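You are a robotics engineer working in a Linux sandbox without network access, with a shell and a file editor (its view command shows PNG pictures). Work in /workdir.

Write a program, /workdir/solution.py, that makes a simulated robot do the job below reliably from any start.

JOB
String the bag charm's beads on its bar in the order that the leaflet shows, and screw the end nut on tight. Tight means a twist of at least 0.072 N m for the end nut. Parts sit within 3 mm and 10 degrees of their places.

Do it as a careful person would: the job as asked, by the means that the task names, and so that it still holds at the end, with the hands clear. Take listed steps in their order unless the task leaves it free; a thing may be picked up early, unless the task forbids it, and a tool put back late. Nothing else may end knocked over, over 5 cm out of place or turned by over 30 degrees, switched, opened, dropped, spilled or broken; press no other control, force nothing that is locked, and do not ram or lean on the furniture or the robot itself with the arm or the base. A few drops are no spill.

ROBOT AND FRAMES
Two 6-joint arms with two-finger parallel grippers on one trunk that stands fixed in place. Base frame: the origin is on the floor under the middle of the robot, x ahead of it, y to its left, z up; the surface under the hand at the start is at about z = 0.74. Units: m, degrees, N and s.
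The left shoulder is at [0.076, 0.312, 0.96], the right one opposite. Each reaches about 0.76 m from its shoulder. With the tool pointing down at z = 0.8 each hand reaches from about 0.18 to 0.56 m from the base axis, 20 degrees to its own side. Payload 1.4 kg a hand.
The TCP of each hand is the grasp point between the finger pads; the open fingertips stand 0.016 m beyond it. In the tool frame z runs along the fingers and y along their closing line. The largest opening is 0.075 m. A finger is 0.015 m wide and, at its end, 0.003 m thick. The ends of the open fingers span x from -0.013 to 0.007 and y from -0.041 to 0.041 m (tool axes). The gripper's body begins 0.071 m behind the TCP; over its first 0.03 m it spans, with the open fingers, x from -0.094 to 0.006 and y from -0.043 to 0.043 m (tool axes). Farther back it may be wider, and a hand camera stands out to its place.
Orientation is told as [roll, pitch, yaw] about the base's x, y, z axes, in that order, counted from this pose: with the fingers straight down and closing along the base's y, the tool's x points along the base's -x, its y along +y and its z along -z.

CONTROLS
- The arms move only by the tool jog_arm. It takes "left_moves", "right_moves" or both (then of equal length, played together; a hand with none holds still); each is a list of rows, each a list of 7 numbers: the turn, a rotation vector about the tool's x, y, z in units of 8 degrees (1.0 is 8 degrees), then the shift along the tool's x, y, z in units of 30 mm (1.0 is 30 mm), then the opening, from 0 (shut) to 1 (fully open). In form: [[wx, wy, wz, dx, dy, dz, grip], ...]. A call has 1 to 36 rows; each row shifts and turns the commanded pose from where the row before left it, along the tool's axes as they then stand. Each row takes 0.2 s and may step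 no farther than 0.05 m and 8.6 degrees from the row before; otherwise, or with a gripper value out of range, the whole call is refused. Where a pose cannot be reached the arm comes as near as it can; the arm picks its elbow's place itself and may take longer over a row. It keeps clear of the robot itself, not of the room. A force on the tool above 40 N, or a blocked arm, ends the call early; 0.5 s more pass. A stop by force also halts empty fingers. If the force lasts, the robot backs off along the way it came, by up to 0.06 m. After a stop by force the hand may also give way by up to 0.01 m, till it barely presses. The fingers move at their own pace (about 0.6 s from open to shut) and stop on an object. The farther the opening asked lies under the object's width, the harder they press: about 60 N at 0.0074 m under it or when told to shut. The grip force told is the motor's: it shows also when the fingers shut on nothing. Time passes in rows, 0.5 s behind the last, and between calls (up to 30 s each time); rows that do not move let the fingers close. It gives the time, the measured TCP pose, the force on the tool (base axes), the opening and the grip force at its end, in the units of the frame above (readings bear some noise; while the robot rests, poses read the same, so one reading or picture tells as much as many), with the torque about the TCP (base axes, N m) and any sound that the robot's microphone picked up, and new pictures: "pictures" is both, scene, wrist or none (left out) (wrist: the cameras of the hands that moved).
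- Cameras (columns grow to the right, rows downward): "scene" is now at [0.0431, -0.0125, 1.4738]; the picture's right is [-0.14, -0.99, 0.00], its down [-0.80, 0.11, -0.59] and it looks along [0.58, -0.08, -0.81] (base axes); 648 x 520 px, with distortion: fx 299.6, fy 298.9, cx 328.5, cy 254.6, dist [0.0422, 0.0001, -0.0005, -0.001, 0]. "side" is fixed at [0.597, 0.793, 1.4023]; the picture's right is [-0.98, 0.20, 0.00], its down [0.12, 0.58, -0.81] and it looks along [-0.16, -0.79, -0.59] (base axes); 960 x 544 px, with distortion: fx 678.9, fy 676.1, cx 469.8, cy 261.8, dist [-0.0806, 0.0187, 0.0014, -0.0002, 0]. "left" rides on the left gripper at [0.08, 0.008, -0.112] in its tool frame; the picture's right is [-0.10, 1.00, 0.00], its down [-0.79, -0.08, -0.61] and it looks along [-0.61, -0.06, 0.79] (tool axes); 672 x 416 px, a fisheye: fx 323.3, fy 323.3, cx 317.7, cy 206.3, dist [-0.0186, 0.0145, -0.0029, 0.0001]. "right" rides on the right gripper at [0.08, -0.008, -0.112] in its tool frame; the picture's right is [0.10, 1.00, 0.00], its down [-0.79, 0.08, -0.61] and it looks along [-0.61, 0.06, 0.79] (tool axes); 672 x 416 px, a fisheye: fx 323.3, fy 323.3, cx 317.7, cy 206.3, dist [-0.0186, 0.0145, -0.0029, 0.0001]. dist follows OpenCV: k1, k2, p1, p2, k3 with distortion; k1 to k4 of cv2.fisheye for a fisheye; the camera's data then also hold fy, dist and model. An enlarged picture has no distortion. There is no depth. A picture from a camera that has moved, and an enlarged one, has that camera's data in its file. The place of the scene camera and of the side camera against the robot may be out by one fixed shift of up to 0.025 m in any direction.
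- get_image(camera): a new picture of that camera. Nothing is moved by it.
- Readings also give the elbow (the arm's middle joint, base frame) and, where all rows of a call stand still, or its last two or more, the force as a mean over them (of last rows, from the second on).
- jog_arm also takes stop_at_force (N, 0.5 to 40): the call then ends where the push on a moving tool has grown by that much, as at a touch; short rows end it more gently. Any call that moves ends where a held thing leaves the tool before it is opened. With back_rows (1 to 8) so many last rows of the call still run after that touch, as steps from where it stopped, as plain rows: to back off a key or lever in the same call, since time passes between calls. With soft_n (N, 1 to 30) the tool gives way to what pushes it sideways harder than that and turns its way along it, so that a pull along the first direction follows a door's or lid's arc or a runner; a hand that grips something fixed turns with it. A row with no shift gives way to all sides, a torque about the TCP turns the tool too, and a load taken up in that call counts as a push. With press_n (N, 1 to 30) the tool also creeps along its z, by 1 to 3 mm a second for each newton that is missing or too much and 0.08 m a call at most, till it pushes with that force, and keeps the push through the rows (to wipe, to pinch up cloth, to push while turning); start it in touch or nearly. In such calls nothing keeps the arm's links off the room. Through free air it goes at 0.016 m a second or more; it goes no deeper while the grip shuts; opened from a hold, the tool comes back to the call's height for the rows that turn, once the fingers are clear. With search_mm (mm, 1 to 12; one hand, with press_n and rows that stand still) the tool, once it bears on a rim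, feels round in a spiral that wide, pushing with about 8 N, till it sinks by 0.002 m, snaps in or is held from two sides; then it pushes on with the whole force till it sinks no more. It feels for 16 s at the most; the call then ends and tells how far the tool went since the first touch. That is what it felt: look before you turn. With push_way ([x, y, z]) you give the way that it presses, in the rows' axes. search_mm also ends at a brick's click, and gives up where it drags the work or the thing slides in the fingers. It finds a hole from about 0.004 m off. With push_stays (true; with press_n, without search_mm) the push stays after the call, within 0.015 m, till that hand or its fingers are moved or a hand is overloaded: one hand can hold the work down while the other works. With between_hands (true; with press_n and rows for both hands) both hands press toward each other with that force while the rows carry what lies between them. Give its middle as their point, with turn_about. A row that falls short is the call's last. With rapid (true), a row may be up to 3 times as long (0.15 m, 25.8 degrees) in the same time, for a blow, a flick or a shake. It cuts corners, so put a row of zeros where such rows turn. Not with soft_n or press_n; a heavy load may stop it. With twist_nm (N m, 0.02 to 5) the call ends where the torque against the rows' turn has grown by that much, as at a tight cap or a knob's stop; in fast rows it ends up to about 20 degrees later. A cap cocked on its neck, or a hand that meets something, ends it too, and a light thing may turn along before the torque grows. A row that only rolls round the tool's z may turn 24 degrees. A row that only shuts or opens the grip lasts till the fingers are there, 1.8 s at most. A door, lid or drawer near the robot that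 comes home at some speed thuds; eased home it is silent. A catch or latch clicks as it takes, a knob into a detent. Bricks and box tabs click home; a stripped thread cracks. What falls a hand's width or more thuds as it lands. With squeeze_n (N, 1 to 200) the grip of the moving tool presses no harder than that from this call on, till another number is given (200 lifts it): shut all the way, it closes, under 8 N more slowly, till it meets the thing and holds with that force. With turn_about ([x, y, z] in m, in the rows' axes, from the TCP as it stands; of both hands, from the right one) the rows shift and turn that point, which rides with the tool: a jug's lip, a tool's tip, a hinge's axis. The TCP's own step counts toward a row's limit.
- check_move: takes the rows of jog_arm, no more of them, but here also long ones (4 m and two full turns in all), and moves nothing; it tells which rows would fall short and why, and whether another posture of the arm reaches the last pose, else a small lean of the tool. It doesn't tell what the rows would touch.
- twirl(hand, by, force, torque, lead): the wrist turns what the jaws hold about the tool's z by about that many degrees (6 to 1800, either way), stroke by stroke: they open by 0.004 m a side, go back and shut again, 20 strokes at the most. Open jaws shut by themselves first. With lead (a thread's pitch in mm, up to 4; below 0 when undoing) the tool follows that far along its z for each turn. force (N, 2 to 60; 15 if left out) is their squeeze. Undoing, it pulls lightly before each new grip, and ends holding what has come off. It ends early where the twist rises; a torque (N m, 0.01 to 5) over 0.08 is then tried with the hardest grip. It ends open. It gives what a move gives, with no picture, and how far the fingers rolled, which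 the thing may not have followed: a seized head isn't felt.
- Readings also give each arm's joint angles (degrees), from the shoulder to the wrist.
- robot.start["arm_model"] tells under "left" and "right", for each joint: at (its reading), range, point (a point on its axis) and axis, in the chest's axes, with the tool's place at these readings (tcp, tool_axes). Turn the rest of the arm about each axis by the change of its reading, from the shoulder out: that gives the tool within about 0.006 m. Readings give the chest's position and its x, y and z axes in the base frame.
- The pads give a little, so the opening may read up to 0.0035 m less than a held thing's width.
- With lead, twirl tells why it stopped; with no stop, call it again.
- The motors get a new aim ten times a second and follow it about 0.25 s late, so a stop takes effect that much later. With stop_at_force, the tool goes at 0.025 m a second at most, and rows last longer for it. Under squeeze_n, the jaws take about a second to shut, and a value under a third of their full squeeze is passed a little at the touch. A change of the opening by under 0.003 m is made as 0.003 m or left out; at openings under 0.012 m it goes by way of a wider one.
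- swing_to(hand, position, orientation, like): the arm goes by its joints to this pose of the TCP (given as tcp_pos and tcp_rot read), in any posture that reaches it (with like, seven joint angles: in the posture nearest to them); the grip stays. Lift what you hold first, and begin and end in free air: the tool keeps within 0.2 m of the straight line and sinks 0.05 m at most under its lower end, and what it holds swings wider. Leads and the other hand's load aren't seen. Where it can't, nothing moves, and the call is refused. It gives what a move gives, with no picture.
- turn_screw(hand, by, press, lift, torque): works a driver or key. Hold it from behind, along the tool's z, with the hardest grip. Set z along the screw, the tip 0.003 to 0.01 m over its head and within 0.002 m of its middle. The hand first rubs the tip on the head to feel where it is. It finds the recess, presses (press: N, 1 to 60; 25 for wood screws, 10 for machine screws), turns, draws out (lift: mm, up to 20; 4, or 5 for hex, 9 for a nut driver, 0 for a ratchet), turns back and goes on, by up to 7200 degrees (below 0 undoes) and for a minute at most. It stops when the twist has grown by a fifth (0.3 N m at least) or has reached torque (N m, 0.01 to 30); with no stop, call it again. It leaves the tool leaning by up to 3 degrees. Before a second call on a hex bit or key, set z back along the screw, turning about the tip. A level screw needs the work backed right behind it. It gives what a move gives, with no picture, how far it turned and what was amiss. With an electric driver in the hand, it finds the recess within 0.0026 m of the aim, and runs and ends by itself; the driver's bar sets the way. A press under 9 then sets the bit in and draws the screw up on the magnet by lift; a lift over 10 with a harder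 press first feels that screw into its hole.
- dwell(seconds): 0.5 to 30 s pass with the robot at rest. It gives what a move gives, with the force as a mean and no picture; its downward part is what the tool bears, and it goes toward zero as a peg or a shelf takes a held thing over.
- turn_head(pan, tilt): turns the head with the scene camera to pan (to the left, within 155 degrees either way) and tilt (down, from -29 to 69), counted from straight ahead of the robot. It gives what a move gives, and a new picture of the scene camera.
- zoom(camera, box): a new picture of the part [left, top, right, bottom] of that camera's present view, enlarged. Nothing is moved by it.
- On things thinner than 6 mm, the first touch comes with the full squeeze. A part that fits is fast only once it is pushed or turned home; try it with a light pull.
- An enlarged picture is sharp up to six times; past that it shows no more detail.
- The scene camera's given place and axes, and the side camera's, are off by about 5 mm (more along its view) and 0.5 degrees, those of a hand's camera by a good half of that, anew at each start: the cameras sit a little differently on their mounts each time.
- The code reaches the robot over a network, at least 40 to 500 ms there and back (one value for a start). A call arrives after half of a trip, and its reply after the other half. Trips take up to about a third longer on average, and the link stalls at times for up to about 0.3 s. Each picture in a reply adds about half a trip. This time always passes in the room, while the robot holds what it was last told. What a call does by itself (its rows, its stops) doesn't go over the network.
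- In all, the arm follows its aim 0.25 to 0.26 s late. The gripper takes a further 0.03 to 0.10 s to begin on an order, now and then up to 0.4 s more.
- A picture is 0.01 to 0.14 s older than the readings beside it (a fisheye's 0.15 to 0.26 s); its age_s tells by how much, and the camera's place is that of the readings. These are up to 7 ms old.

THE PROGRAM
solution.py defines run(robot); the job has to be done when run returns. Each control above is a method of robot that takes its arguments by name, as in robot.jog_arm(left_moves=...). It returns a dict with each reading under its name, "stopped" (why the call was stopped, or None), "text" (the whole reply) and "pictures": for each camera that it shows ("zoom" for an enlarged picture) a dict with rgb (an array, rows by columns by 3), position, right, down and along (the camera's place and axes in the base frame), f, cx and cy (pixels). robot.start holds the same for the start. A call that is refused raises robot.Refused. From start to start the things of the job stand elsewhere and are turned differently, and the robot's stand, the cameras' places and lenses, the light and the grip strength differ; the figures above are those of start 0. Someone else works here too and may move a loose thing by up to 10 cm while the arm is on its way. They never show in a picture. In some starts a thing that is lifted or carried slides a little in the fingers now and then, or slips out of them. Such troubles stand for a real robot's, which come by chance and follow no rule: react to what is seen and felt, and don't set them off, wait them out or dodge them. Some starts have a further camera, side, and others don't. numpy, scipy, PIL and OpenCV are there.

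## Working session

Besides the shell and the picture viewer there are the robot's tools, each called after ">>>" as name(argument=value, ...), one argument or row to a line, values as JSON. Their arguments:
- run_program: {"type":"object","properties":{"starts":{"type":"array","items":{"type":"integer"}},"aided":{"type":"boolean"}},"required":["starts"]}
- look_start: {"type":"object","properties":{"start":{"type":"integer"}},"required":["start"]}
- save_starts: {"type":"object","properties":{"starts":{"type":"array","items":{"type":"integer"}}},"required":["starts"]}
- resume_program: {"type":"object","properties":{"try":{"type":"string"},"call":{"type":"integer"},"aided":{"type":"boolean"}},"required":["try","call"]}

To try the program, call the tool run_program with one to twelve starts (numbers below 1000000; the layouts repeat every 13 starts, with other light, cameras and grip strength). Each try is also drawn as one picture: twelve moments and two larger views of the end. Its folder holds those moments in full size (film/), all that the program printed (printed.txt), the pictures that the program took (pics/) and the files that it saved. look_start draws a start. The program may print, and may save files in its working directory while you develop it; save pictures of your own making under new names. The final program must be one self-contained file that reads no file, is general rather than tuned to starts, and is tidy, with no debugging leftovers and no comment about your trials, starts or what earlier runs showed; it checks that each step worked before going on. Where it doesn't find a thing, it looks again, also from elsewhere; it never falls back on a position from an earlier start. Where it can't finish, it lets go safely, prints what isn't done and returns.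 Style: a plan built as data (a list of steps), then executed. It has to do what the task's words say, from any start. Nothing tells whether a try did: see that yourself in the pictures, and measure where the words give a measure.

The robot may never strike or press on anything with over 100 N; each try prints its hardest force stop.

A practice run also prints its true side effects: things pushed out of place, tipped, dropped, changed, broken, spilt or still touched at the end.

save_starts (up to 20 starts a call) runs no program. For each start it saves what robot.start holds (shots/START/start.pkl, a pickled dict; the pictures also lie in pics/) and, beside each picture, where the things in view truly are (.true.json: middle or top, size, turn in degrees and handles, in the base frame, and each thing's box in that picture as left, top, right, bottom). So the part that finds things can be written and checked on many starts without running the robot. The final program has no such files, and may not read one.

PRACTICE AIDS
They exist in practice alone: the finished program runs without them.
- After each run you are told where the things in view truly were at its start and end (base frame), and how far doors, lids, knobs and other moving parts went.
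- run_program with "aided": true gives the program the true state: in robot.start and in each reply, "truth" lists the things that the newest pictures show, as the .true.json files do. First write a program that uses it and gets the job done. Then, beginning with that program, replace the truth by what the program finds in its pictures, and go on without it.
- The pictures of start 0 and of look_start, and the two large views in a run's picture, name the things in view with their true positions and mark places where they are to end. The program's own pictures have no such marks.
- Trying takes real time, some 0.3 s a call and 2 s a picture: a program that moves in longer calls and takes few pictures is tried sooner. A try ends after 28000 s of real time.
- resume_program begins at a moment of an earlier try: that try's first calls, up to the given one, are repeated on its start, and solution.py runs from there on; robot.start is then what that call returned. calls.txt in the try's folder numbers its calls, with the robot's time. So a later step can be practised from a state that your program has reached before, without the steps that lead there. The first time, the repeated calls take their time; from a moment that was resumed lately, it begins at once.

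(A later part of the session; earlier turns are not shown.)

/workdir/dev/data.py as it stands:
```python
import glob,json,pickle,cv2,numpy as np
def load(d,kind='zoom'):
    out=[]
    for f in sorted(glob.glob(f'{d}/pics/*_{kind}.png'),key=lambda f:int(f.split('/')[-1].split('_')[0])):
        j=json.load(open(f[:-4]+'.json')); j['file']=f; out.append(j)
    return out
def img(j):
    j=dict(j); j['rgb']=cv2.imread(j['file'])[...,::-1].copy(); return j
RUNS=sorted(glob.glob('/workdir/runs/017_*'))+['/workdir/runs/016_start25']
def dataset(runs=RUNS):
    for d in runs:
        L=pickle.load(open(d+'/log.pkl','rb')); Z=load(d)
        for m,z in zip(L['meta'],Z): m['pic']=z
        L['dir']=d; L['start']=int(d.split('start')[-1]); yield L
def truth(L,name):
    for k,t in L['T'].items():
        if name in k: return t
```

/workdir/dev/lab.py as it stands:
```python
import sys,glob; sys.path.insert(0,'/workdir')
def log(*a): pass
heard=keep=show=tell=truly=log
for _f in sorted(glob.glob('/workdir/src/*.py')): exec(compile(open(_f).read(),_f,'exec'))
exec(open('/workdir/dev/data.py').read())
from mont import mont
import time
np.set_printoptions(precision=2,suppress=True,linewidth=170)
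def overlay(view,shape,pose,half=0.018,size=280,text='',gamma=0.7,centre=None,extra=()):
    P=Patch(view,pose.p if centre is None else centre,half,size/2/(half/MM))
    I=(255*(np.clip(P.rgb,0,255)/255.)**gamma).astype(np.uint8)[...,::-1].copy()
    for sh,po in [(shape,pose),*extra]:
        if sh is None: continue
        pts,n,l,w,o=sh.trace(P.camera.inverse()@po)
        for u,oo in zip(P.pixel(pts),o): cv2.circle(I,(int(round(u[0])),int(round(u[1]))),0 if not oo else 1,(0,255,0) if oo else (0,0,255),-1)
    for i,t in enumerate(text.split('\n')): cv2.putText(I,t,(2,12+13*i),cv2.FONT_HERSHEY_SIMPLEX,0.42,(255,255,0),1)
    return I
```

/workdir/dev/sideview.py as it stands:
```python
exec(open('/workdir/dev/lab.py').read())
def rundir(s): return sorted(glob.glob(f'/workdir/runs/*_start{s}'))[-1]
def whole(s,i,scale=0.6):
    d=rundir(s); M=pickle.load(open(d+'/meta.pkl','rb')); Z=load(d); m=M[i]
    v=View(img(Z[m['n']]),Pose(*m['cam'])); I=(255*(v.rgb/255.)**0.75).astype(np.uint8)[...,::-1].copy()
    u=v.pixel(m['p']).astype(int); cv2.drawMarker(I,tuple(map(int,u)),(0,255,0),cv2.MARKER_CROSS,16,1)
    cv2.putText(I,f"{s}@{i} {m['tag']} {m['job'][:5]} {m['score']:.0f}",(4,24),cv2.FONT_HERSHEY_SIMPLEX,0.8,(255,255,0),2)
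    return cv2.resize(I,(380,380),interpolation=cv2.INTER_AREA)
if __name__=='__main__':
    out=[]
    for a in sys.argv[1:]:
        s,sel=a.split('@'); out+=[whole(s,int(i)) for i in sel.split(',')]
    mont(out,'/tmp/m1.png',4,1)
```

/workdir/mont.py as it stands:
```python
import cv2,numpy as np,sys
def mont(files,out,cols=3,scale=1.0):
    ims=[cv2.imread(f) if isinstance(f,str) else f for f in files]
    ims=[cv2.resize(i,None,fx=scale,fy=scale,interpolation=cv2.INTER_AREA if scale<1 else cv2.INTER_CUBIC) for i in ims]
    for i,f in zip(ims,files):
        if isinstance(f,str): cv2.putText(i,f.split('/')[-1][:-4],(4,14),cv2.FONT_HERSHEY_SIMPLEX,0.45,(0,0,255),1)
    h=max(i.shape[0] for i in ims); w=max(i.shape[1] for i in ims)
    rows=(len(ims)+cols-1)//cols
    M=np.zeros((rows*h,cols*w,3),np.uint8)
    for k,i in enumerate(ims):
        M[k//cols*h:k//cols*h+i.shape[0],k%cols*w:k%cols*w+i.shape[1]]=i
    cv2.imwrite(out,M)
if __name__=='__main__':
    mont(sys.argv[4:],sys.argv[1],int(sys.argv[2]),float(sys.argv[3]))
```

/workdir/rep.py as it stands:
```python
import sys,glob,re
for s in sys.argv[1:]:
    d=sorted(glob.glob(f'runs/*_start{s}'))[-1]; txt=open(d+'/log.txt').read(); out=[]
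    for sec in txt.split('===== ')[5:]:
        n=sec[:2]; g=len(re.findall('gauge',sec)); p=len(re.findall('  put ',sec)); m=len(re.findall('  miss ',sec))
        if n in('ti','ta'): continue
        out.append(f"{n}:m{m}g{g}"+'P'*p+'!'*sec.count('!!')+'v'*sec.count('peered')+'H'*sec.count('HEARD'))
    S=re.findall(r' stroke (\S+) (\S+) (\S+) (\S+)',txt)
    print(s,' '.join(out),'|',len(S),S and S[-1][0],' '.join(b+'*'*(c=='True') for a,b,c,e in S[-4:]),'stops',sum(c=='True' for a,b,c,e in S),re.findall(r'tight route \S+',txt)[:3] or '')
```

```bash
cd /workdir && python rep.py 0 1 4 5 6 9 10 12; sed -n '/===== teal/,$p' runs/023_start10/log.txt | head -90 | cut -c1-130
```

```text
0 go:m2g5 te:m2g6 wh:m1g6 pi:m1g5 ye:m1g9 pu:m2g4 bl:m1g6 nu:m1g8 | 32 6.2 0.04 0.04 0* 0.19 stops 1 
1 go:m1g4H te:m2g8P wh:m3g4PP pi:m1g4 ye:m2g5 pu:m1g4 bl:m2g6P nu:m4g3PP | 28 6.19 0.01 0.05 0.02* 0.15 stops 1 
4 go:m4g4PPH te:m4g6PPP! wh:m1g4 pi:m1g9 ye:m2g23P! pu:m2g45P! bl:m1g9 nu:m2g3P | 39 7.11 -0.07* 0.08 -0.03* 0.29 stops 6 
5 go:m1g7H te:m1g6 wh:m1g8 pi:m1g6 ye:m3g8P pu:m2g5P bl:m1g6 nu:m2g18P!v | 32 6.18 0.06 0.06 -0.01* 0.17 stops 1 
6 go:m1g5H te:m2g6PH wh:m1g6 pi:m1g9 ye:m1g7 pu:m2g8P bl:m1g6 nu:m2g7 | 32 6.33 0.05 0.07 -0.1* 0.21 stops 1 
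9 go:m1g8H te:m5g5P! wh:m1g7 pi:m1g13 ye:m1g9 pu:m2g7 bl:m1g7 nu:m1g7 | 28 6.2 0.03 0.04 -0.03* 0.21 stops 1 
10 go:m1g4H te:m11g5PPPPPPPPP!!!!!!!!!! | 0 []  stops 0 
12 go:m1g4H te:m4g5PPP wh:m1g5 pi:m1g6 ye:m2g4P pu:m1g5 bl:m1g6 nu:m1g3 | 28 6.17 0.02 0.01 -0.01* 0.24 stops 1 
===== teal round bead
 grasp left -42 40 0 0 0.03 True
   28 rec 43/0.68 True
 seen [ -2.    2.2 -18.4] 6.92 T[503, -102, 760]|0
 grasp left -42 40 0 0 -1.47 True
   29 fol 45/0.77 [5.6 1.5 1.4]
   30 fol 43/0.74 [ 0.2 -0.9  0.5]
   31 fol 38/0.69 [ 2.2 -0.1 -0.2]
  miss [ 1.4  0.1 -3.7]
  left [ 0.5  1.3 -3.5]
   32 hold 39/0.67 [ 2.9  0.4 11.8] [ 0.2 -0.   1. ] 18.6
   33 hold 34/0.62 [ 3.2  0.1 12. ] [0.2 0.  1. ] 18.6
   34 bar 22/0.70 [ -3.2  -1.5 -18.1]
   35 jaws 55/0.81 [-4.3  1.8 -1.4] [ 3.7 -2.5 10.2]
   36 bar 13/0.70 [  3.2  -4.4 -10. ]
   37 hold 33/0.61 [ 3.1  0.1 12.2] [0.2 0.  1. ] 18.6
   38 jaws 37/0.81 [0.2 0.6 0.1] [ 0.6 -0.6  0.3]
   39 side 14/0.74 1.42 2.45
   40 bar 29/0.77 [4.9 2.7 0.9]
   41 bar 13/0.70 [-0.1 -0.3 -0.9]
  gauge [-6.1 -4.5 27.5] [1.7 4.8] T[544, 51, 907]|2
   42 hold 30/0.59 [ 3.1  0.  11.6] [0.1 0.1 1. ] 18.6
   43 jaws 35/0.79 [-0.5  0.1 -0.1] [ 0.3 -0.3  0.8]
   44 side 10/0.62 0.48 2.08
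   45 bar 22/0.65 [4.6 0.5 0.2]
   46 bar -1/0.38 [0.7 0.6 2.3]
  gauge [ 4.5 -7.3 18.1] [ 0.6 -0.3] T[555, 49, 898]|3
   47 hold 25/0.59 [ 2.8  0.2 12.5] [0.1 0.  1. ] 18.6
   48 jaws 35/0.76 [ 0.7 -0.2  0.5] [ 0.  -0.1  0.4]
   49 side 10/0.63 0.28 2.14
   50 bar 23/0.65 [ 1.9  2.2 -1.4]
   51 bar 12/0.67 [ 3.  -1.9 -2.2]
  gauge [ 0.9 -4.6 20.7] [ 1.6 -1.4] T[555, 52, 897]|1
   52 hold 29/0.51 [ 2.3  0.3 11.9] [ 0.6 -0.1  0.8] 17.9
   53 jaws 48/0.74 [ 1.1  0.2 -2.3] [-2.   0.6 -1.7]
   54 side 10/0.60 0.33 1.74
   55 bar 10/0.49 [ 1.4 -1.7  1.2]
   56 bar -1/0.05 [1.1 0.5 2.6]
  gauge [ 0.6  7.8 -5.1] [ 9.7 27.2] T[557, 61, 872]|31
!! the teal round bead lies askew in the hand
  put [0.4 0.3 0.7] 48 -24
  touch [2.9 3. ]
  now T[373, 268, 749]|102
survey bla61 whi51 gre41 pin40 yel36 red33 end31 tea28 pur28 whi13 whi13 bla12 bla11 whi9 whi9 bla9
   57 stack -19/0.08 [2.  3.4 1.6] 2.41
   58 rec 5/0.19 False
   59 rec 8/0.23 False
   60 rec 2/0.15 False
 grasp left 56.21 45 0 0 0.63 False
   61 rec 47/0.75 True
 seen [  4.    7.5 -14.4] 76.55 T[373, 268, 749]|102
 grasp left 58.57 45 0 0 -0.85 False
   62 fol 57/0.79 [0.8 0.4 1.9]
   63 fol 44/0.66 [ 0.2 -0.3  0.3]
  miss [ 0.7  0.2 -2.4]
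  left [ 0.7 -0.2 -2.2]
   64 hold 45/0.60 [-2.  -0.2 14.9] [-0.5 -0.8  0.2] 17.7
  put [0.3 0.3 0.7] 36 -33
  touch [0.7 0.  0.1 1.8 3. ]
  now T[371, 269, 774]|102
 grasp right 66 45 0 0 0.12 True
   65 rec 42/0.67 True
 seen [-12.6  16.8   9.8] 4.29 T[371, 269, 774]|102
 grasp right 66 45 0 0 -1.38 True
   66 fol 43/0.69 [-0.  -1.7 -0.6]
   67 fol 44/0.72 [-0.  -0.7  0.7]
   68 fol 35/0.58 [ 0.2 -1.3  0.1]
  miss [-0.1  0.7 -3.2]
  left [-0.  -0.6 -2.4]
   69 hold 37/0.60 [ 4.   0.2 10.3] [ 0. -0.  1.] 17.9
   70 hold 31/0.52 [ 3.6  0.4 10.7] [ 0.  -0.1  1. ] 17.9
   71 bar 22/0.71 [22.8 25.   7.8]
   72 jaws 44/0.69 [ 17.6   8.2 -18.3] [-8.4 11.  -0.6]
   73 bar 24/0.58 [ 4.2  1.4 -0.8]
   74 hold 29/0.50 [ 3.3  0.4 11.2] [ 0. -0.  1.] 17.9
   75 jaws 35/0.81 [-0.9 -0.1  2.1] [-4.1 -1.5 -3.7]
   76 side 6/0.64 0.33 1.04
   77 bar 24/0.69 [ 2.2  3.  -0.2]
   78 bar 22/0.58 [0.1 0.1 0. ]
  gauge [-3.6 -1.6 10.1] [-2.4  3.5] T[569, 77, 906]|179
!! the hand cannot hold the teal round bead upright over the bar
  put [0.4 0.1 0.7] 48 45
  touch [ 0.1  0.2 -1.2  0.4  2.   2.9]
  now T[427, 93, 748]|180
survey bla59 whi51 gre40 pin40 yel38 end34 red33 tea29 pur26 whi13 whi13 whi12 bla11 whi10 bla10 bla10
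   79 stack -20/0.08 [2.1 3.3 1.7] 2.37
   80 rec 7/0.20 False
   81 rec 6/0.18 False
   82 rec 5/0.20 False
 grasp left -30 40 0 0 0.04 True
```

View /workdir/runs/023_start10/film.png

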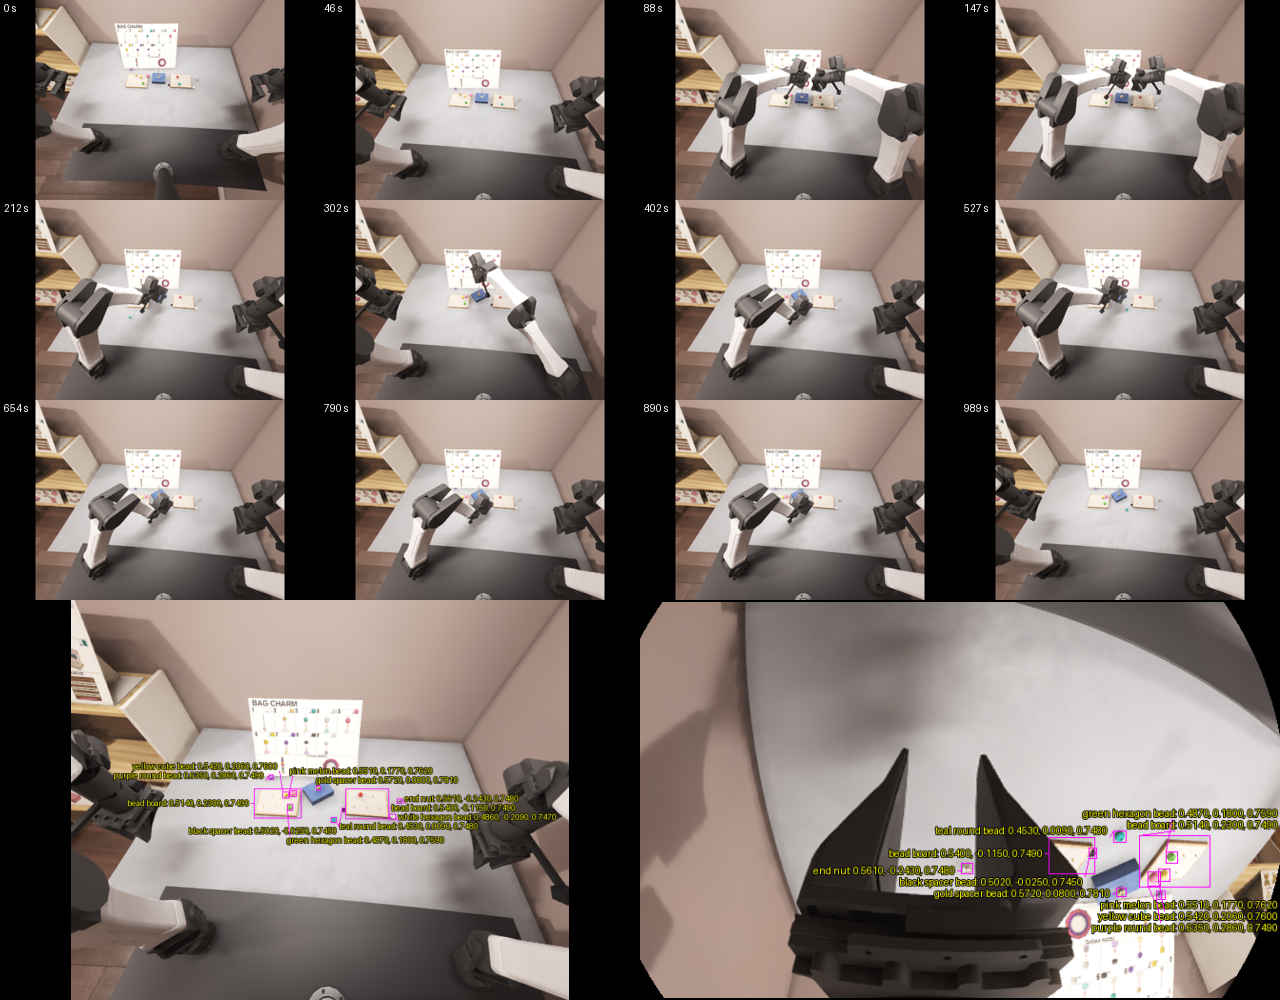

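```bash
cd /workdir && ls runs/023_start10/film; python dev/sideview.py 10@34,35,36,41,46,52,56,61,65,70,71,73; cp /tmp/m1.png /tmp/m2.png; python - <<'E'
exec(open('/workdir/dev/lab.py').read())
d='runs/023_start10'; Z=load(d); M=pickle.load(open(d+'/meta.pkl','rb'))
n=M[57]['n']; print(Z[n]['file'])
fs=[Z[k]['file'] for k in range(n-10,n+1)]; print([f.split('/')[-1] for f in fs])
sc=sorted(glob.glob(d+'/pics/*_scene.png')); print([f.split('/')[-1] for f in sc][:12])
mont([cv2.imread(f)[120:330,170:490] for f in sc[1:7]],'/tmp/m1.png',3,1.6)
E
```

```text
00_0s.png
01_46s.png
02_88s.png
03_147s.png
04_212s.png
05_302s.png
06_402s.png
07_527s.png
08_654s.png
09_790s.png
10_890s.png
11_989s.png
runs/023_start10/pics/133_zoom.png
['122_zoom.png', '123_zoom.png', '124_zoom.png', '125_zoom.png', '127_zoom.png', '128_zoom.png', '129_zoom.png', '130_zoom.png', '131_zoom.png', '132_zoom.png', '133_zoom.png']
['000_scene.png', '003_scene.png', '075_scene.png', '120_scene.png', '157_scene.png', '195_scene.png', '247_scene.png', '298_scene.png', '351_scene.png', '401_scene.png', '475_scene.png', '524_scene.png']
```

View /tmp/m2.png

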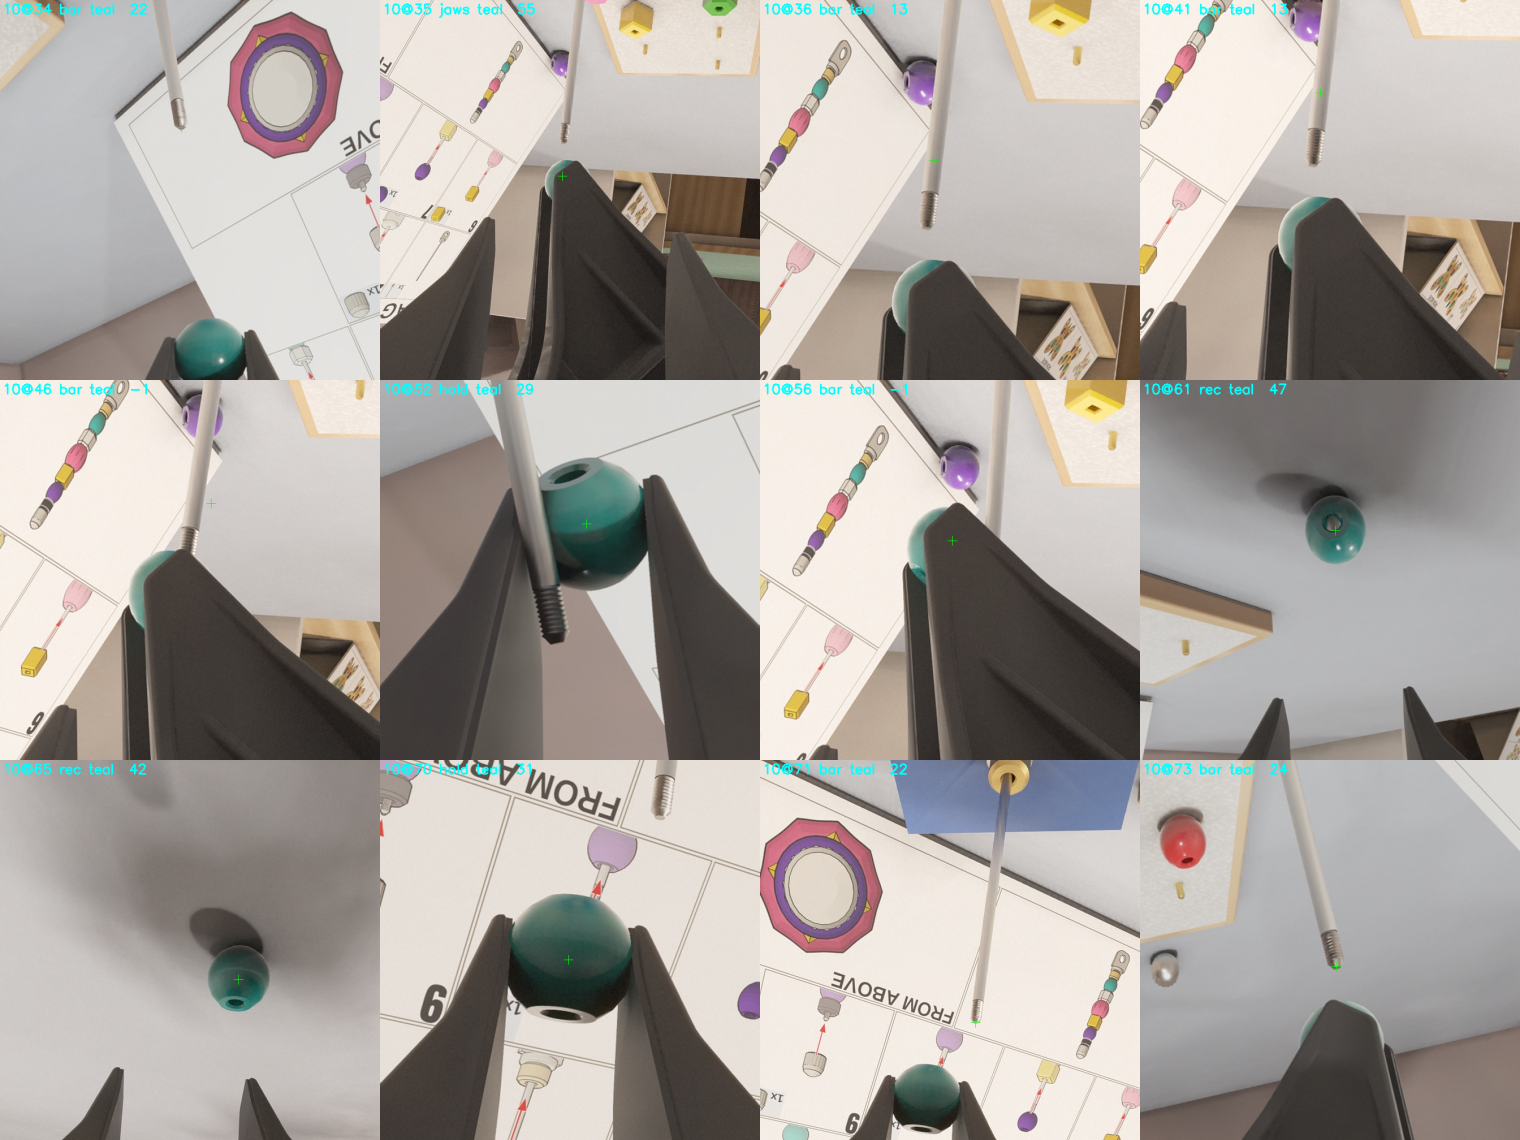

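View /tmp/m1.png

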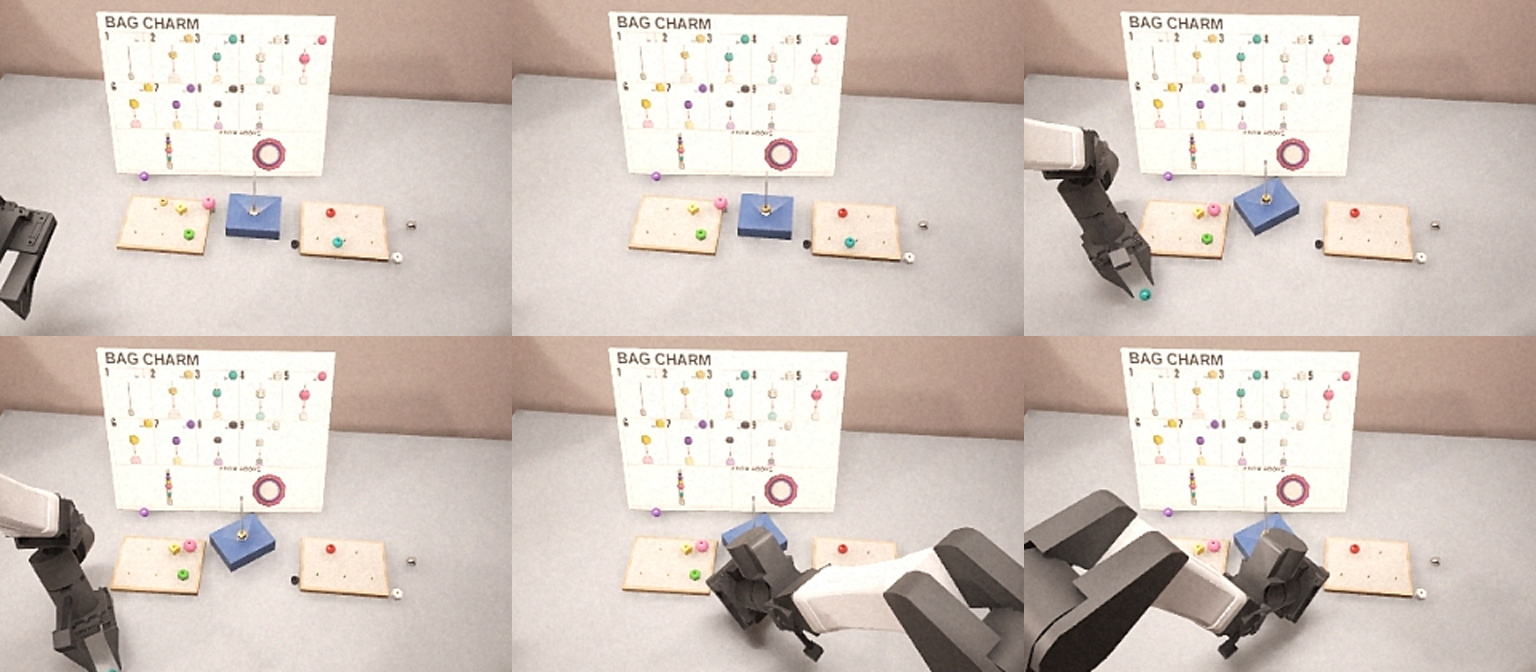

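```bash
cd /workdir && for s in 4 6 9; do grep -B5 -E "^!!.*(show)" runs/023_start$s/log.txt | cut -c1-110; done; echo; for s in 4 5; do grep -E "gauge|^!!|=====| grasp" runs/023_start$s/log.txt | awk '/===== (yel|pur|nut)/{p=1} /===== (bla|tig)/{p=0} p' | cut -c1-75 | sed 's/  gauge //' > /tmp/g$s.txt; done; cat /tmp/g4.txt | head -90; grep -A30 '===== nut' /tmp/g5.txt
```

```text
   56 hold 39/0.67 [4.4 0.4 9.7] [0.  0.1 1. ] 17.5
   57 hold 29/0.52 [ 4.3  1.  10.2] [0. 0. 1.] 17.5
   58 bar 21/0.73 [-9.1  6.7  6.8]
   59 jaws 38/0.61 [-0.1  5.  25.9] [ 3.9  3.1 -0.5]
   60 bar 4/0.42 [ 7.2 -6.1 13.5]
!! the hand's camera does not show the bar's tip
 stroke 6.02 0.07 False 79.96 [ -3.4   5.2   8.2  18.4  -9.  -22.6]
   464 crown 44/0.60 [1.6 0.6 3.5]
   465 nut 35/0.67 [0.8 0.7 0.6] T[550, 6, 890]|0
  now T[566, 5, 891]|7
   466 crown 3/0.22 [ 2.4  7.7 -1.8]
!! the hand's camera does not show the beads under the end nut
   64 bar 12/0.67 [ 2.9 -8.5 -2.7]
   65 bar 26/0.65 [-0.1  0.1 -0.1]
  gauge [-1.3  9.6  4.3] [-6.7  4.6] T[549, 15, 903]|7
   66 hold 39/0.66 [ 1.5 -0.  11.5] [-0.1 -0.   1. ] 18.1
   67 jaws 13/0.46 [6.  2.1 6.2] [-1.8 -0.5 -0.5]
!! the other hand's camera does not show the right fingers

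===== yellow cube bead
 grasp left -42 40 0 0 0.38 True
 grasp left -36 40 0 0 -1.14 True
[-2.6 12.2 16.4] [-3.6  1.6] T[552, 152, 907]|3
[ 0.9 -2.4  4.1] [-3.8  1.7] T[555, 138, 897]|3
[ 0.8 -1.6  3.8] [-1.3  1.9] T[554, 141, 898]|2
[-0.4  0.3  5.4] [-1.9  1.6] T[553, 142, 899]|2
[-0.7  0.8 -0.6] [-2.3  1.4] T[553, 144, 892]|2
[ 0.5  0.9 -1.7] [-1.8  1.3] T[554, 144, 892]|2
[-0.1  1.6  9.5] [-1.7  1.5] T[554, 144, 902]|2
[ 0.1 -2.2  9.3] [-2.6  0.7] T[553, 143, 903]|1
[-0.4  3.5  6.3] [-2.4  0.9] T[553, 145, 898]|1
[ 1.7 -2.2  4.2] [-2.1  0.7] T[555, 142, 898]|1
[0.1 2.8 5.8] [-2.1  0.7] T[554, 144, 901]|1
[-2.7 -0.2  1.5] [-1.6  0.9] T[551, 141, 895]|1
[ 0.6 -2.7  4.6] [-2.4  0.8] T[554, 141, 899]|1
[ 0.6 -1.8  6.1] [-2.3  0.6] T[553, 143, 901]|1
[ 2.  -0.5  6.6] [-2.4  0.4] T[555, 145, 900]|1
[-1.9  5.4  7.2] [-2.7  0.7] T[552, 147, 900]|1
!! the yellow cube bead would not settle over the bar
 grasp left -24 40 0 0 0.05 True
 grasp left -24 40 0 0 -1.45 True
[ 1.6 -2.5 12.5] [1.3 2.6] T[552, 153, 909]|3
[ 1.  -1.3  5.9] [1.4 2.6] T[551, 154, 903]|3
[0.5 0.8 5.6] [1.5 2.3] T[551, 156, 902]|3
[0.1 0.4 4.4] [1.3 2.5] T[550, 156, 901]|3
[-0.   0.6 -1.6] [1.2 2.3] T[550, 156, 895]|3
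[-0.4  1.2 -4. ] [1.2 2.3] T[550, 157, 893]|3
[ 0.2  0.8 -9. ] [1.2 2. ] T[551, 157, 887]|2
===== purple round bead
 grasp left 30 35 0 0 0.21 True
 grasp left 30 35 0 0 -1.29 True
[ 1.  -1.9 19.9] [1.2 6.5] T[550, 156, 918]|5
[ 1.6 -0.1  5.9] [-1.2  1. ] T[549, 159, 902]|3
[-0.3 -0.9  4. ] [-1.1  0.6] T[547, 158, 901]|2
[-0.2 -1.7  7.6] [-1.   0.5] T[547, 158, 903]|2
[-0.9  0.8  2.3] [-0.5  1.2] T[547, 160, 898]|2
[ 0.8 -0.7  5.5] [-0.9  0.6] T[548, 159, 902]|2
[-0.7  1.7  6.2] [-1.   0.4] T[547, 161, 902]|2
[-0.1  0.1  5. ] [-1.   0.5] T[547, 160, 901]|2
[ 3.8 -1.1  0.5] [-1.  -0.1] T[552, 158, 897]|3
[ 5.6 -2.4  1.6] [-2.2 -1.1] T[553, 157, 897]|4
[-0.1 -0.6  1.5] [-2.2  0.4] T[547, 159, 898]|3
[ 0.  -1.   4.2] [-1.9  0.4] T[548, 158, 900]|3
[ 0.6 -0.5  4.7] [-2.   0.1] T[548, 159, 901]|3
[-1.9  0.7  4.5] [-3.1 -0. ] T[546, 160, 901]|3
[ 2.2 -0.6  4.4] [-2.6  0.4] T[550, 159, 901]|3
[0.4 0.8 4.2] [-2.4  0.4] T[548, 160, 901]|3
[-1.6 -0.3  3.3] [-0.9  1.9] T[546, 159, 901]|3
[-0.3  0.3  8.1] [0.2 2.2] T[548, 159, 905]|3
[ 3.6 -0.4 -0.6] [-1.4  0.5] T[552, 159, 897]|4
[ 5.1 -1.6  0.9] [-2.2 -0.1] T[553, 158, 897]|4
[-1.  -0.2  2.5] [-2.8  0.8] T[547, 159, 899]|4
[ 1.2 -0.4  5.2] [-2.1  1.3] T[549, 159, 901]|3
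[ 0.3 -2.2  3.9] [-2.8  0.8] T[548, 157, 900]|4
[0.6 0.1 3.6] [-1.7  1.9] T[549, 159, 900]|4
[ 2.2 -1.2  6.2] [-3.2  0.8] T[550, 158, 903]|4
[-3.4  5.   8.3] [-1.2  2.3] T[548, 159, 904]|4
[-0.8 -0.5  2.7] [-1.6  2.4] T[551, 153, 898]|4
[ 5.4 -7.2  5.4] [-2.3  1.7] T[553, 152, 901]|4
[ 1.2 -0.4  5.2] [-3.   0.6] T[549, 159, 902]|4
[ 4.9 -1.4  1. ] [-2.8 -0.3] T[553, 158, 897]|4
[ 1.4 -0.4  5.1] [-2.8  0.9] T[549, 159, 901]|4
[-1.7 -0.4  4.9] [-1.3  2.3] T[546, 159, 901]|4
[-4.6  6.3  4.8] [-0.8  2.3] T[548, 160, 901]|4
[ 2.8 -5.4  4.9] [-2.5  1.6] T[551, 154, 901]|4
[-0.7  2.3  4.5] [-2.1  1.7] T[547, 161, 901]|4
[0.8 0.6 6.2] [-2.6  1.1] T[549, 160, 902]|4
[-0.3  0.5  5.2] [-3.6  0.7] T[547, 160, 902]|4
[-2.6  2.8 -6.4] [-2.2  1.9] T[546, 162, 891]|4
[ -3.5   5.7 -12.7] [-1.7  2.1] T[547, 162, 887]|4
!! the purple round bead does not go over the tip
 grasp left -12 40 0 0 0.03 True
 grasp left -12 40 0 0 -1.47 True
[ 0.9 -2.  11.8] [0.8 4. ] T[552, 153, 909]|4
[-0.1  0.1  9.5] [0.3 3.6] T[551, 155, 907]|4
[ 0.8 -1.5  7.7] [0.2 3.3] T[551, 153, 905]|3
[-0.1  0.2  3.4] [0.1 3.6] T[551, 155, 900]|4
[-1.5  0.9 -5.8] [0.5 3.9] T[549, 155, 891]|4
[-0.3  2.4 -8. ] [0.4 3.7] T[551, 157, 889]|4
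===== nut
 grasp right 67.36 45 0 -3 1.36 False
 grasp right 60.71 45 2 0 -0.69 False
 grasp left -48 40 0 0 0.04 True
 grasp left -48 40 0 0 -1.46 True
[ 1.5 -1.5 15.9] [7.  0.4] T[551, 153, 912]|5
[ 1.9 -1.7 15.9] [ 6.4 -0.1] T[552, 153, 912]|5
[-0.5 -0.3  3.9] [ 1.6 -0.1] T[549, 155, 900]|1
===== nut
 grasp right -30 45 2 0 0.81 True
 grasp right -30 45 2 0 -0.69 True
[ 2.4  1.  15.7] [-2.7  2.1] T[552, 6, 912]|2
[-0.3 -4.6 16.6] [-0.9 -0.3] T[550, 2, 914]|1
[-0.1  1.3 10.3] [-1.6 -0.7] T[549, 6, 907]|1
[1.4 0.2 6.1] [-2.2 -1.5] T[551, 5, 903]|1
[-0.7  1.   4.1] [-2.2 -1.3] T[549, 6, 901]|1
[ 0.  -3.2  4. ] [-1.  -1.1] T[550, 3, 902]|1
[-0.6  1.9  6.6] [-2.1 -1.5] T[549, 7, 903]|1
[-0.  -2.5  4.9] [-0.4 -2. ] T[550, 4, 903]|1
[1.5 2.4 6.3] [-1.7 -1.5] T[551, 7, 903]|1
[-2.3 -0.6  3.3] [-0.5  0.1] T[548, 4, 900]|1
[1.1 1.3 5.2] [-1.4 -1.5] T[551, 6, 902]|1
!! the end nut would not settle over the bar
 grasp right 30 45 0 0 0.14 True
 grasp right 30 45 0 0 -1.36 True
[ 2.  -0.  16.2] [-0.7  3.3] T[552, 6, 913]|2
[ 0.3 -0.4 13.5] [0.5 2.1] T[550, 5, 911]|2
[-0.8  0.6  5.5] [-0.  2.] T[549, 6, 903]|2
[-0.8 -0.3  7.1] [0.4 1.5] T[549, 5, 905]|1
[1.6 1.  6.9] [0.2 1.4] T[552, 6, 904]|1
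[-0.  -0.5 10.4] [1.  0.9] T[550, 5, 908]|1
[-0.1  0.   7.2] [0.2 0.8] T[550, 5, 905]|1
```

```bash
cd /workdir && grep -A26 "===== yellow" runs/023_start4/log.txt | tail -19 | cut -c1-100;  grep -A25 "===== purple" runs/023_start4/log.txt | tail -19| cut -c1-100; sed -n '/===== nut/,$p' runs/023_start6/log.txt | grep -E "grasp|strays|stroke|now|stop" | cut -c1-90 | paste - - | head -40
```

```text
  left [-2.7 -0.2 -1.4]
   178 hold 54/0.76 [4.  0.5 9.9] [-0.  0.  1.] 15.9
   179 hold 60/0.79 [4.3 0.8 9.4] [0.  0.1 1. ] 15.9
   180 bar 23/0.73 [-8.2  3.4  4.9]
   181 jaws 37/0.61 [-2.   8.  32.7] [-0.5 -1.2  6. ]
   182 bar 10/0.49 [ 7.9 -9.6 -0.7]
   183 hold 55/0.77 [4.4 0.6 9.4] [0.  0.1 1. ] 15.9
   184 jaws 38/0.61 [-0.   0.1  0.1] [ 0.4 -0.6  0.2]
   185 side 2/0.33 1.58 3.14
   186 bar 25/0.69 [-1.   2.4  1. ]
   187 bar 10/0.49 [-0.1  0.  -0.1]
  gauge [-2.6 12.2 16.4] [-3.6  1.6] T[552, 152, 907]|3
   188 hold 57/0.78 [4.3 0.9 9.7] [0.  0.1 1. ] 15.9
   189 jaws 20/0.53 [ 0.7 -1.1 -1.7] [ 0.4 -0.8  0.2]
   190 side 2/0.30 -0.67 2.85
   191 bar 25/0.68 [-0.9  1.8 -0.2]
   192 bar -13/0.09 [ 1.7 -2.2 -0.5]
  gauge [ 0.9 -2.4  4.1] [-3.8  1.7] T[555, 138, 897]|3
   193 hold 57/0.79 [3.9 0.6 9.5] [0.  0.1 1. ] 15.9
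   305 fol 36/0.63 [-1.8 -0.4  0.8]
  miss [-0.9  0.6 -3. ]
  left [-1.3  0.1  0.8]
   306 hold 35/0.60 [ 1.6 -0.2  6.3] [-0.   0.1  1. ] 17.5
   307 hold 32/0.58 [0.1 0.6 7.7] [0.1 0.1 1. ] 17.5
   308 bar 15/0.54 [-9.2  5.2  6.4]
   309 jaws 43/0.71 [-6.4  4.5 -6.2] [3.4 5.  5.2]
   310 bar 26/0.70 [ 2.7 -1.3  2.2]
   311 hold 29/0.55 [0.6 0.4 7.7] [0.  0.1 1. ] 17.5
   312 jaws 40/0.68 [0.6 0.2 0.6] [ 1.7 -2.6 -0.2]
   313 side 2/0.36 0.61 2.58
   314 bar 16/0.54 [ 0.7 -1.2 -1.2]
   315 bar 25/0.69 [0. 0. 0.]
  gauge [ 1.  -1.9 19.9] [1.2 6.5] T[550, 156, 918]|5
   316 hold 29/0.55 [0.4 0.4 7.4] [-0.   0.1  1. ] 17.5
   317 jaws 41/0.69 [ 2.4 -1.3 -0.7] [ 0.4 -2.6  0.8]
   318 side 3/0.39 0.87 3.59
   319 bar 19/0.57 [-2.5  3.8  3. ]
   320 bar 24/0.69 [-0.   0.1  0. ]
 grasp right 24 45 0 0 0.13 True	 grasp right 24 45 0 0 -1.37 True
  strays [ 0.9 -0.3  1.5] T[552, 5, 931]|1	  now T[554, 3, 894]|2
 stroke 0.22 0.04 False 80.03 [ 0.   0.   0.  -2.2  1.9  2.3]	  now T[550, 4, 894]|1
 stroke 0.42 0.01 False 80.03 [-0.6  4.3  7.9 -2.9  2.4  4.6]	  now T[550, 4, 894]|1
 stroke 0.62 0.04 False 80.03 [-0.8  4.2  8.5 -2.7  2.7  5.4]	  now T[550, 4, 894]|1
 stroke 0.82 0.02 False 80.03 [-0.1  4.8  9.  -2.2  3.7  5.2]	  now T[550, 4, 894]|1
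 stroke 1.02 0.04 False 80.03 [-0.4  4.3  9.  -1.1  3.8  4.3]	  now T[551, 4, 894]|1
 stroke 1.22 0.04 False 80.03 [-0.5  4.4  8.9  0.2  3.9  3.6]	  now T[553, 4, 894]|1
 stroke 1.42 0.07 False 80.03 [-0.7  4.2  8.7 -0.7  3.8  2.5]	  now T[551, 4, 893]|1
 stroke 1.62 0.04 False 79.96 [-1.1  4.4  8.5 -1.1  3.4  2.3]	  now T[551, 4, 893]|1
 stroke 1.82 0.01 False 79.96 [-1.2  4.1  8.2 -1.4  3.8  1.5]	  now T[551, 5, 893]|0
 stroke 2.02 0.01 False 79.96 [-1.4  4.6  8.5 -2.3  3.8  1.9]	  now T[551, 5, 893]|1
 stroke 2.22 0.06 False 79.96 [-1.2  4.6  8.3 -2.6  4.4  1.5]	  now T[550, 5, 893]|0
 stroke 2.42 0.06 False 79.96 [-0.9  4.6  8.7 -1.6  4.5  0.3]	  now T[551, 5, 893]|1
 stroke 2.62 0.08 False 79.96 [-1.   4.4  8.9  3.3  3.  -0.1]	  now T[554, 4, 893]|2
 stroke 2.82 0.01 False 79.96 [-1.3  4.1  8.4  5.3  2.2 -0.3]	  now T[554, 4, 892]|2
 stroke 3.02 0.01 False 79.96 [-1.4  4.   8.5  9.5  2.5 -1.4]	  now T[556, 6, 892]|3
 stroke 3.22 0.03 False 79.96 [-1.6  3.7  8.4 10.   2.  -2.6]	  now T[557, 5, 892]|3
 stroke 3.42 0.03 False 79.96 [-1.6  4.   8.3 10.9  2.2 -4.8]	  now T[557, 6, 892]|3
 stroke 3.62 0.02 False 79.96 [-2.   3.9  8.2 11.3  0.8 -5.7]	  now T[557, 6, 892]|3
 stroke 3.82 0.04 False 79.96 [-2.1  4.   8.5 13.2 -0.5 -6.5]	  now T[557, 5, 892]|3
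 stroke 4.02 0.06 False 79.96 [-2.5  4.1  8.1 14.9 -1.3 -8.6]	  now T[558, 5, 892]|4
 stroke 4.22 0.02 False 79.96 [ -2.7   4.2   8.1  17.4  -2.3 -10.3]	  now T[559, 6, 892]|4
 stroke 4.42 0.04 False 79.96 [ -2.8   4.1   7.9  17.8  -2.9 -11.9]	  now T[559, 5, 891]|4
 stroke 4.62 0.04 False 79.96 [ -3.5   4.1   7.7  18.5  -3.5 -13.5]	  now T[560, 5, 891]|4
 stroke 4.82 0.05 False 79.96 [ -3.8   3.9   7.5  19.2  -4.4 -14.9]	  now T[561, 5, 891]|5
 stroke 5.02 0.07 False 79.96 [ -4.1   4.1   7.6  17.   -6.1 -15.3]	  now T[559, 4, 891]|4
 stroke 5.22 0.1 False 79.96 [ -3.1   5.6   8.3  17.9  -6.2 -15.9]	  now T[560, 5, 891]|4
 stroke 5.42 0.04 False 79.96 [ -3.2   4.8   8.1  19.6  -6.9 -17.7]	  now T[561, 5, 891]|5
 stroke 5.62 0.07 False 79.96 [ -3.1   4.6   8.1  18.   -6.7 -19.7]	  now T[562, 5, 891]|5
 stroke 5.82 0.05 False 79.96 [ -3.    4.7   8.3  18.1  -7.9 -21.4]	  now T[562, 4, 891]|5
 stroke 6.02 0.07 False 79.96 [ -3.4   5.2   8.2  18.4  -9.  -22.6]	  now T[566, 5, 891]|7
  stop: stopped in row 3 (right hand): the torque grew by the amount asked; the commanded 	  now T[551, 6, 890]|0
 stroke 6.24 -0.1 True 16.64 [ -2.8   5.5   8.   18.4  -9.  -22.6]	  now T[555, 8, 890]|2
 stroke 6.33 0.21 False 37.99 [ -3.    5.    7.7  18.4  -9.  -22.6]	
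```

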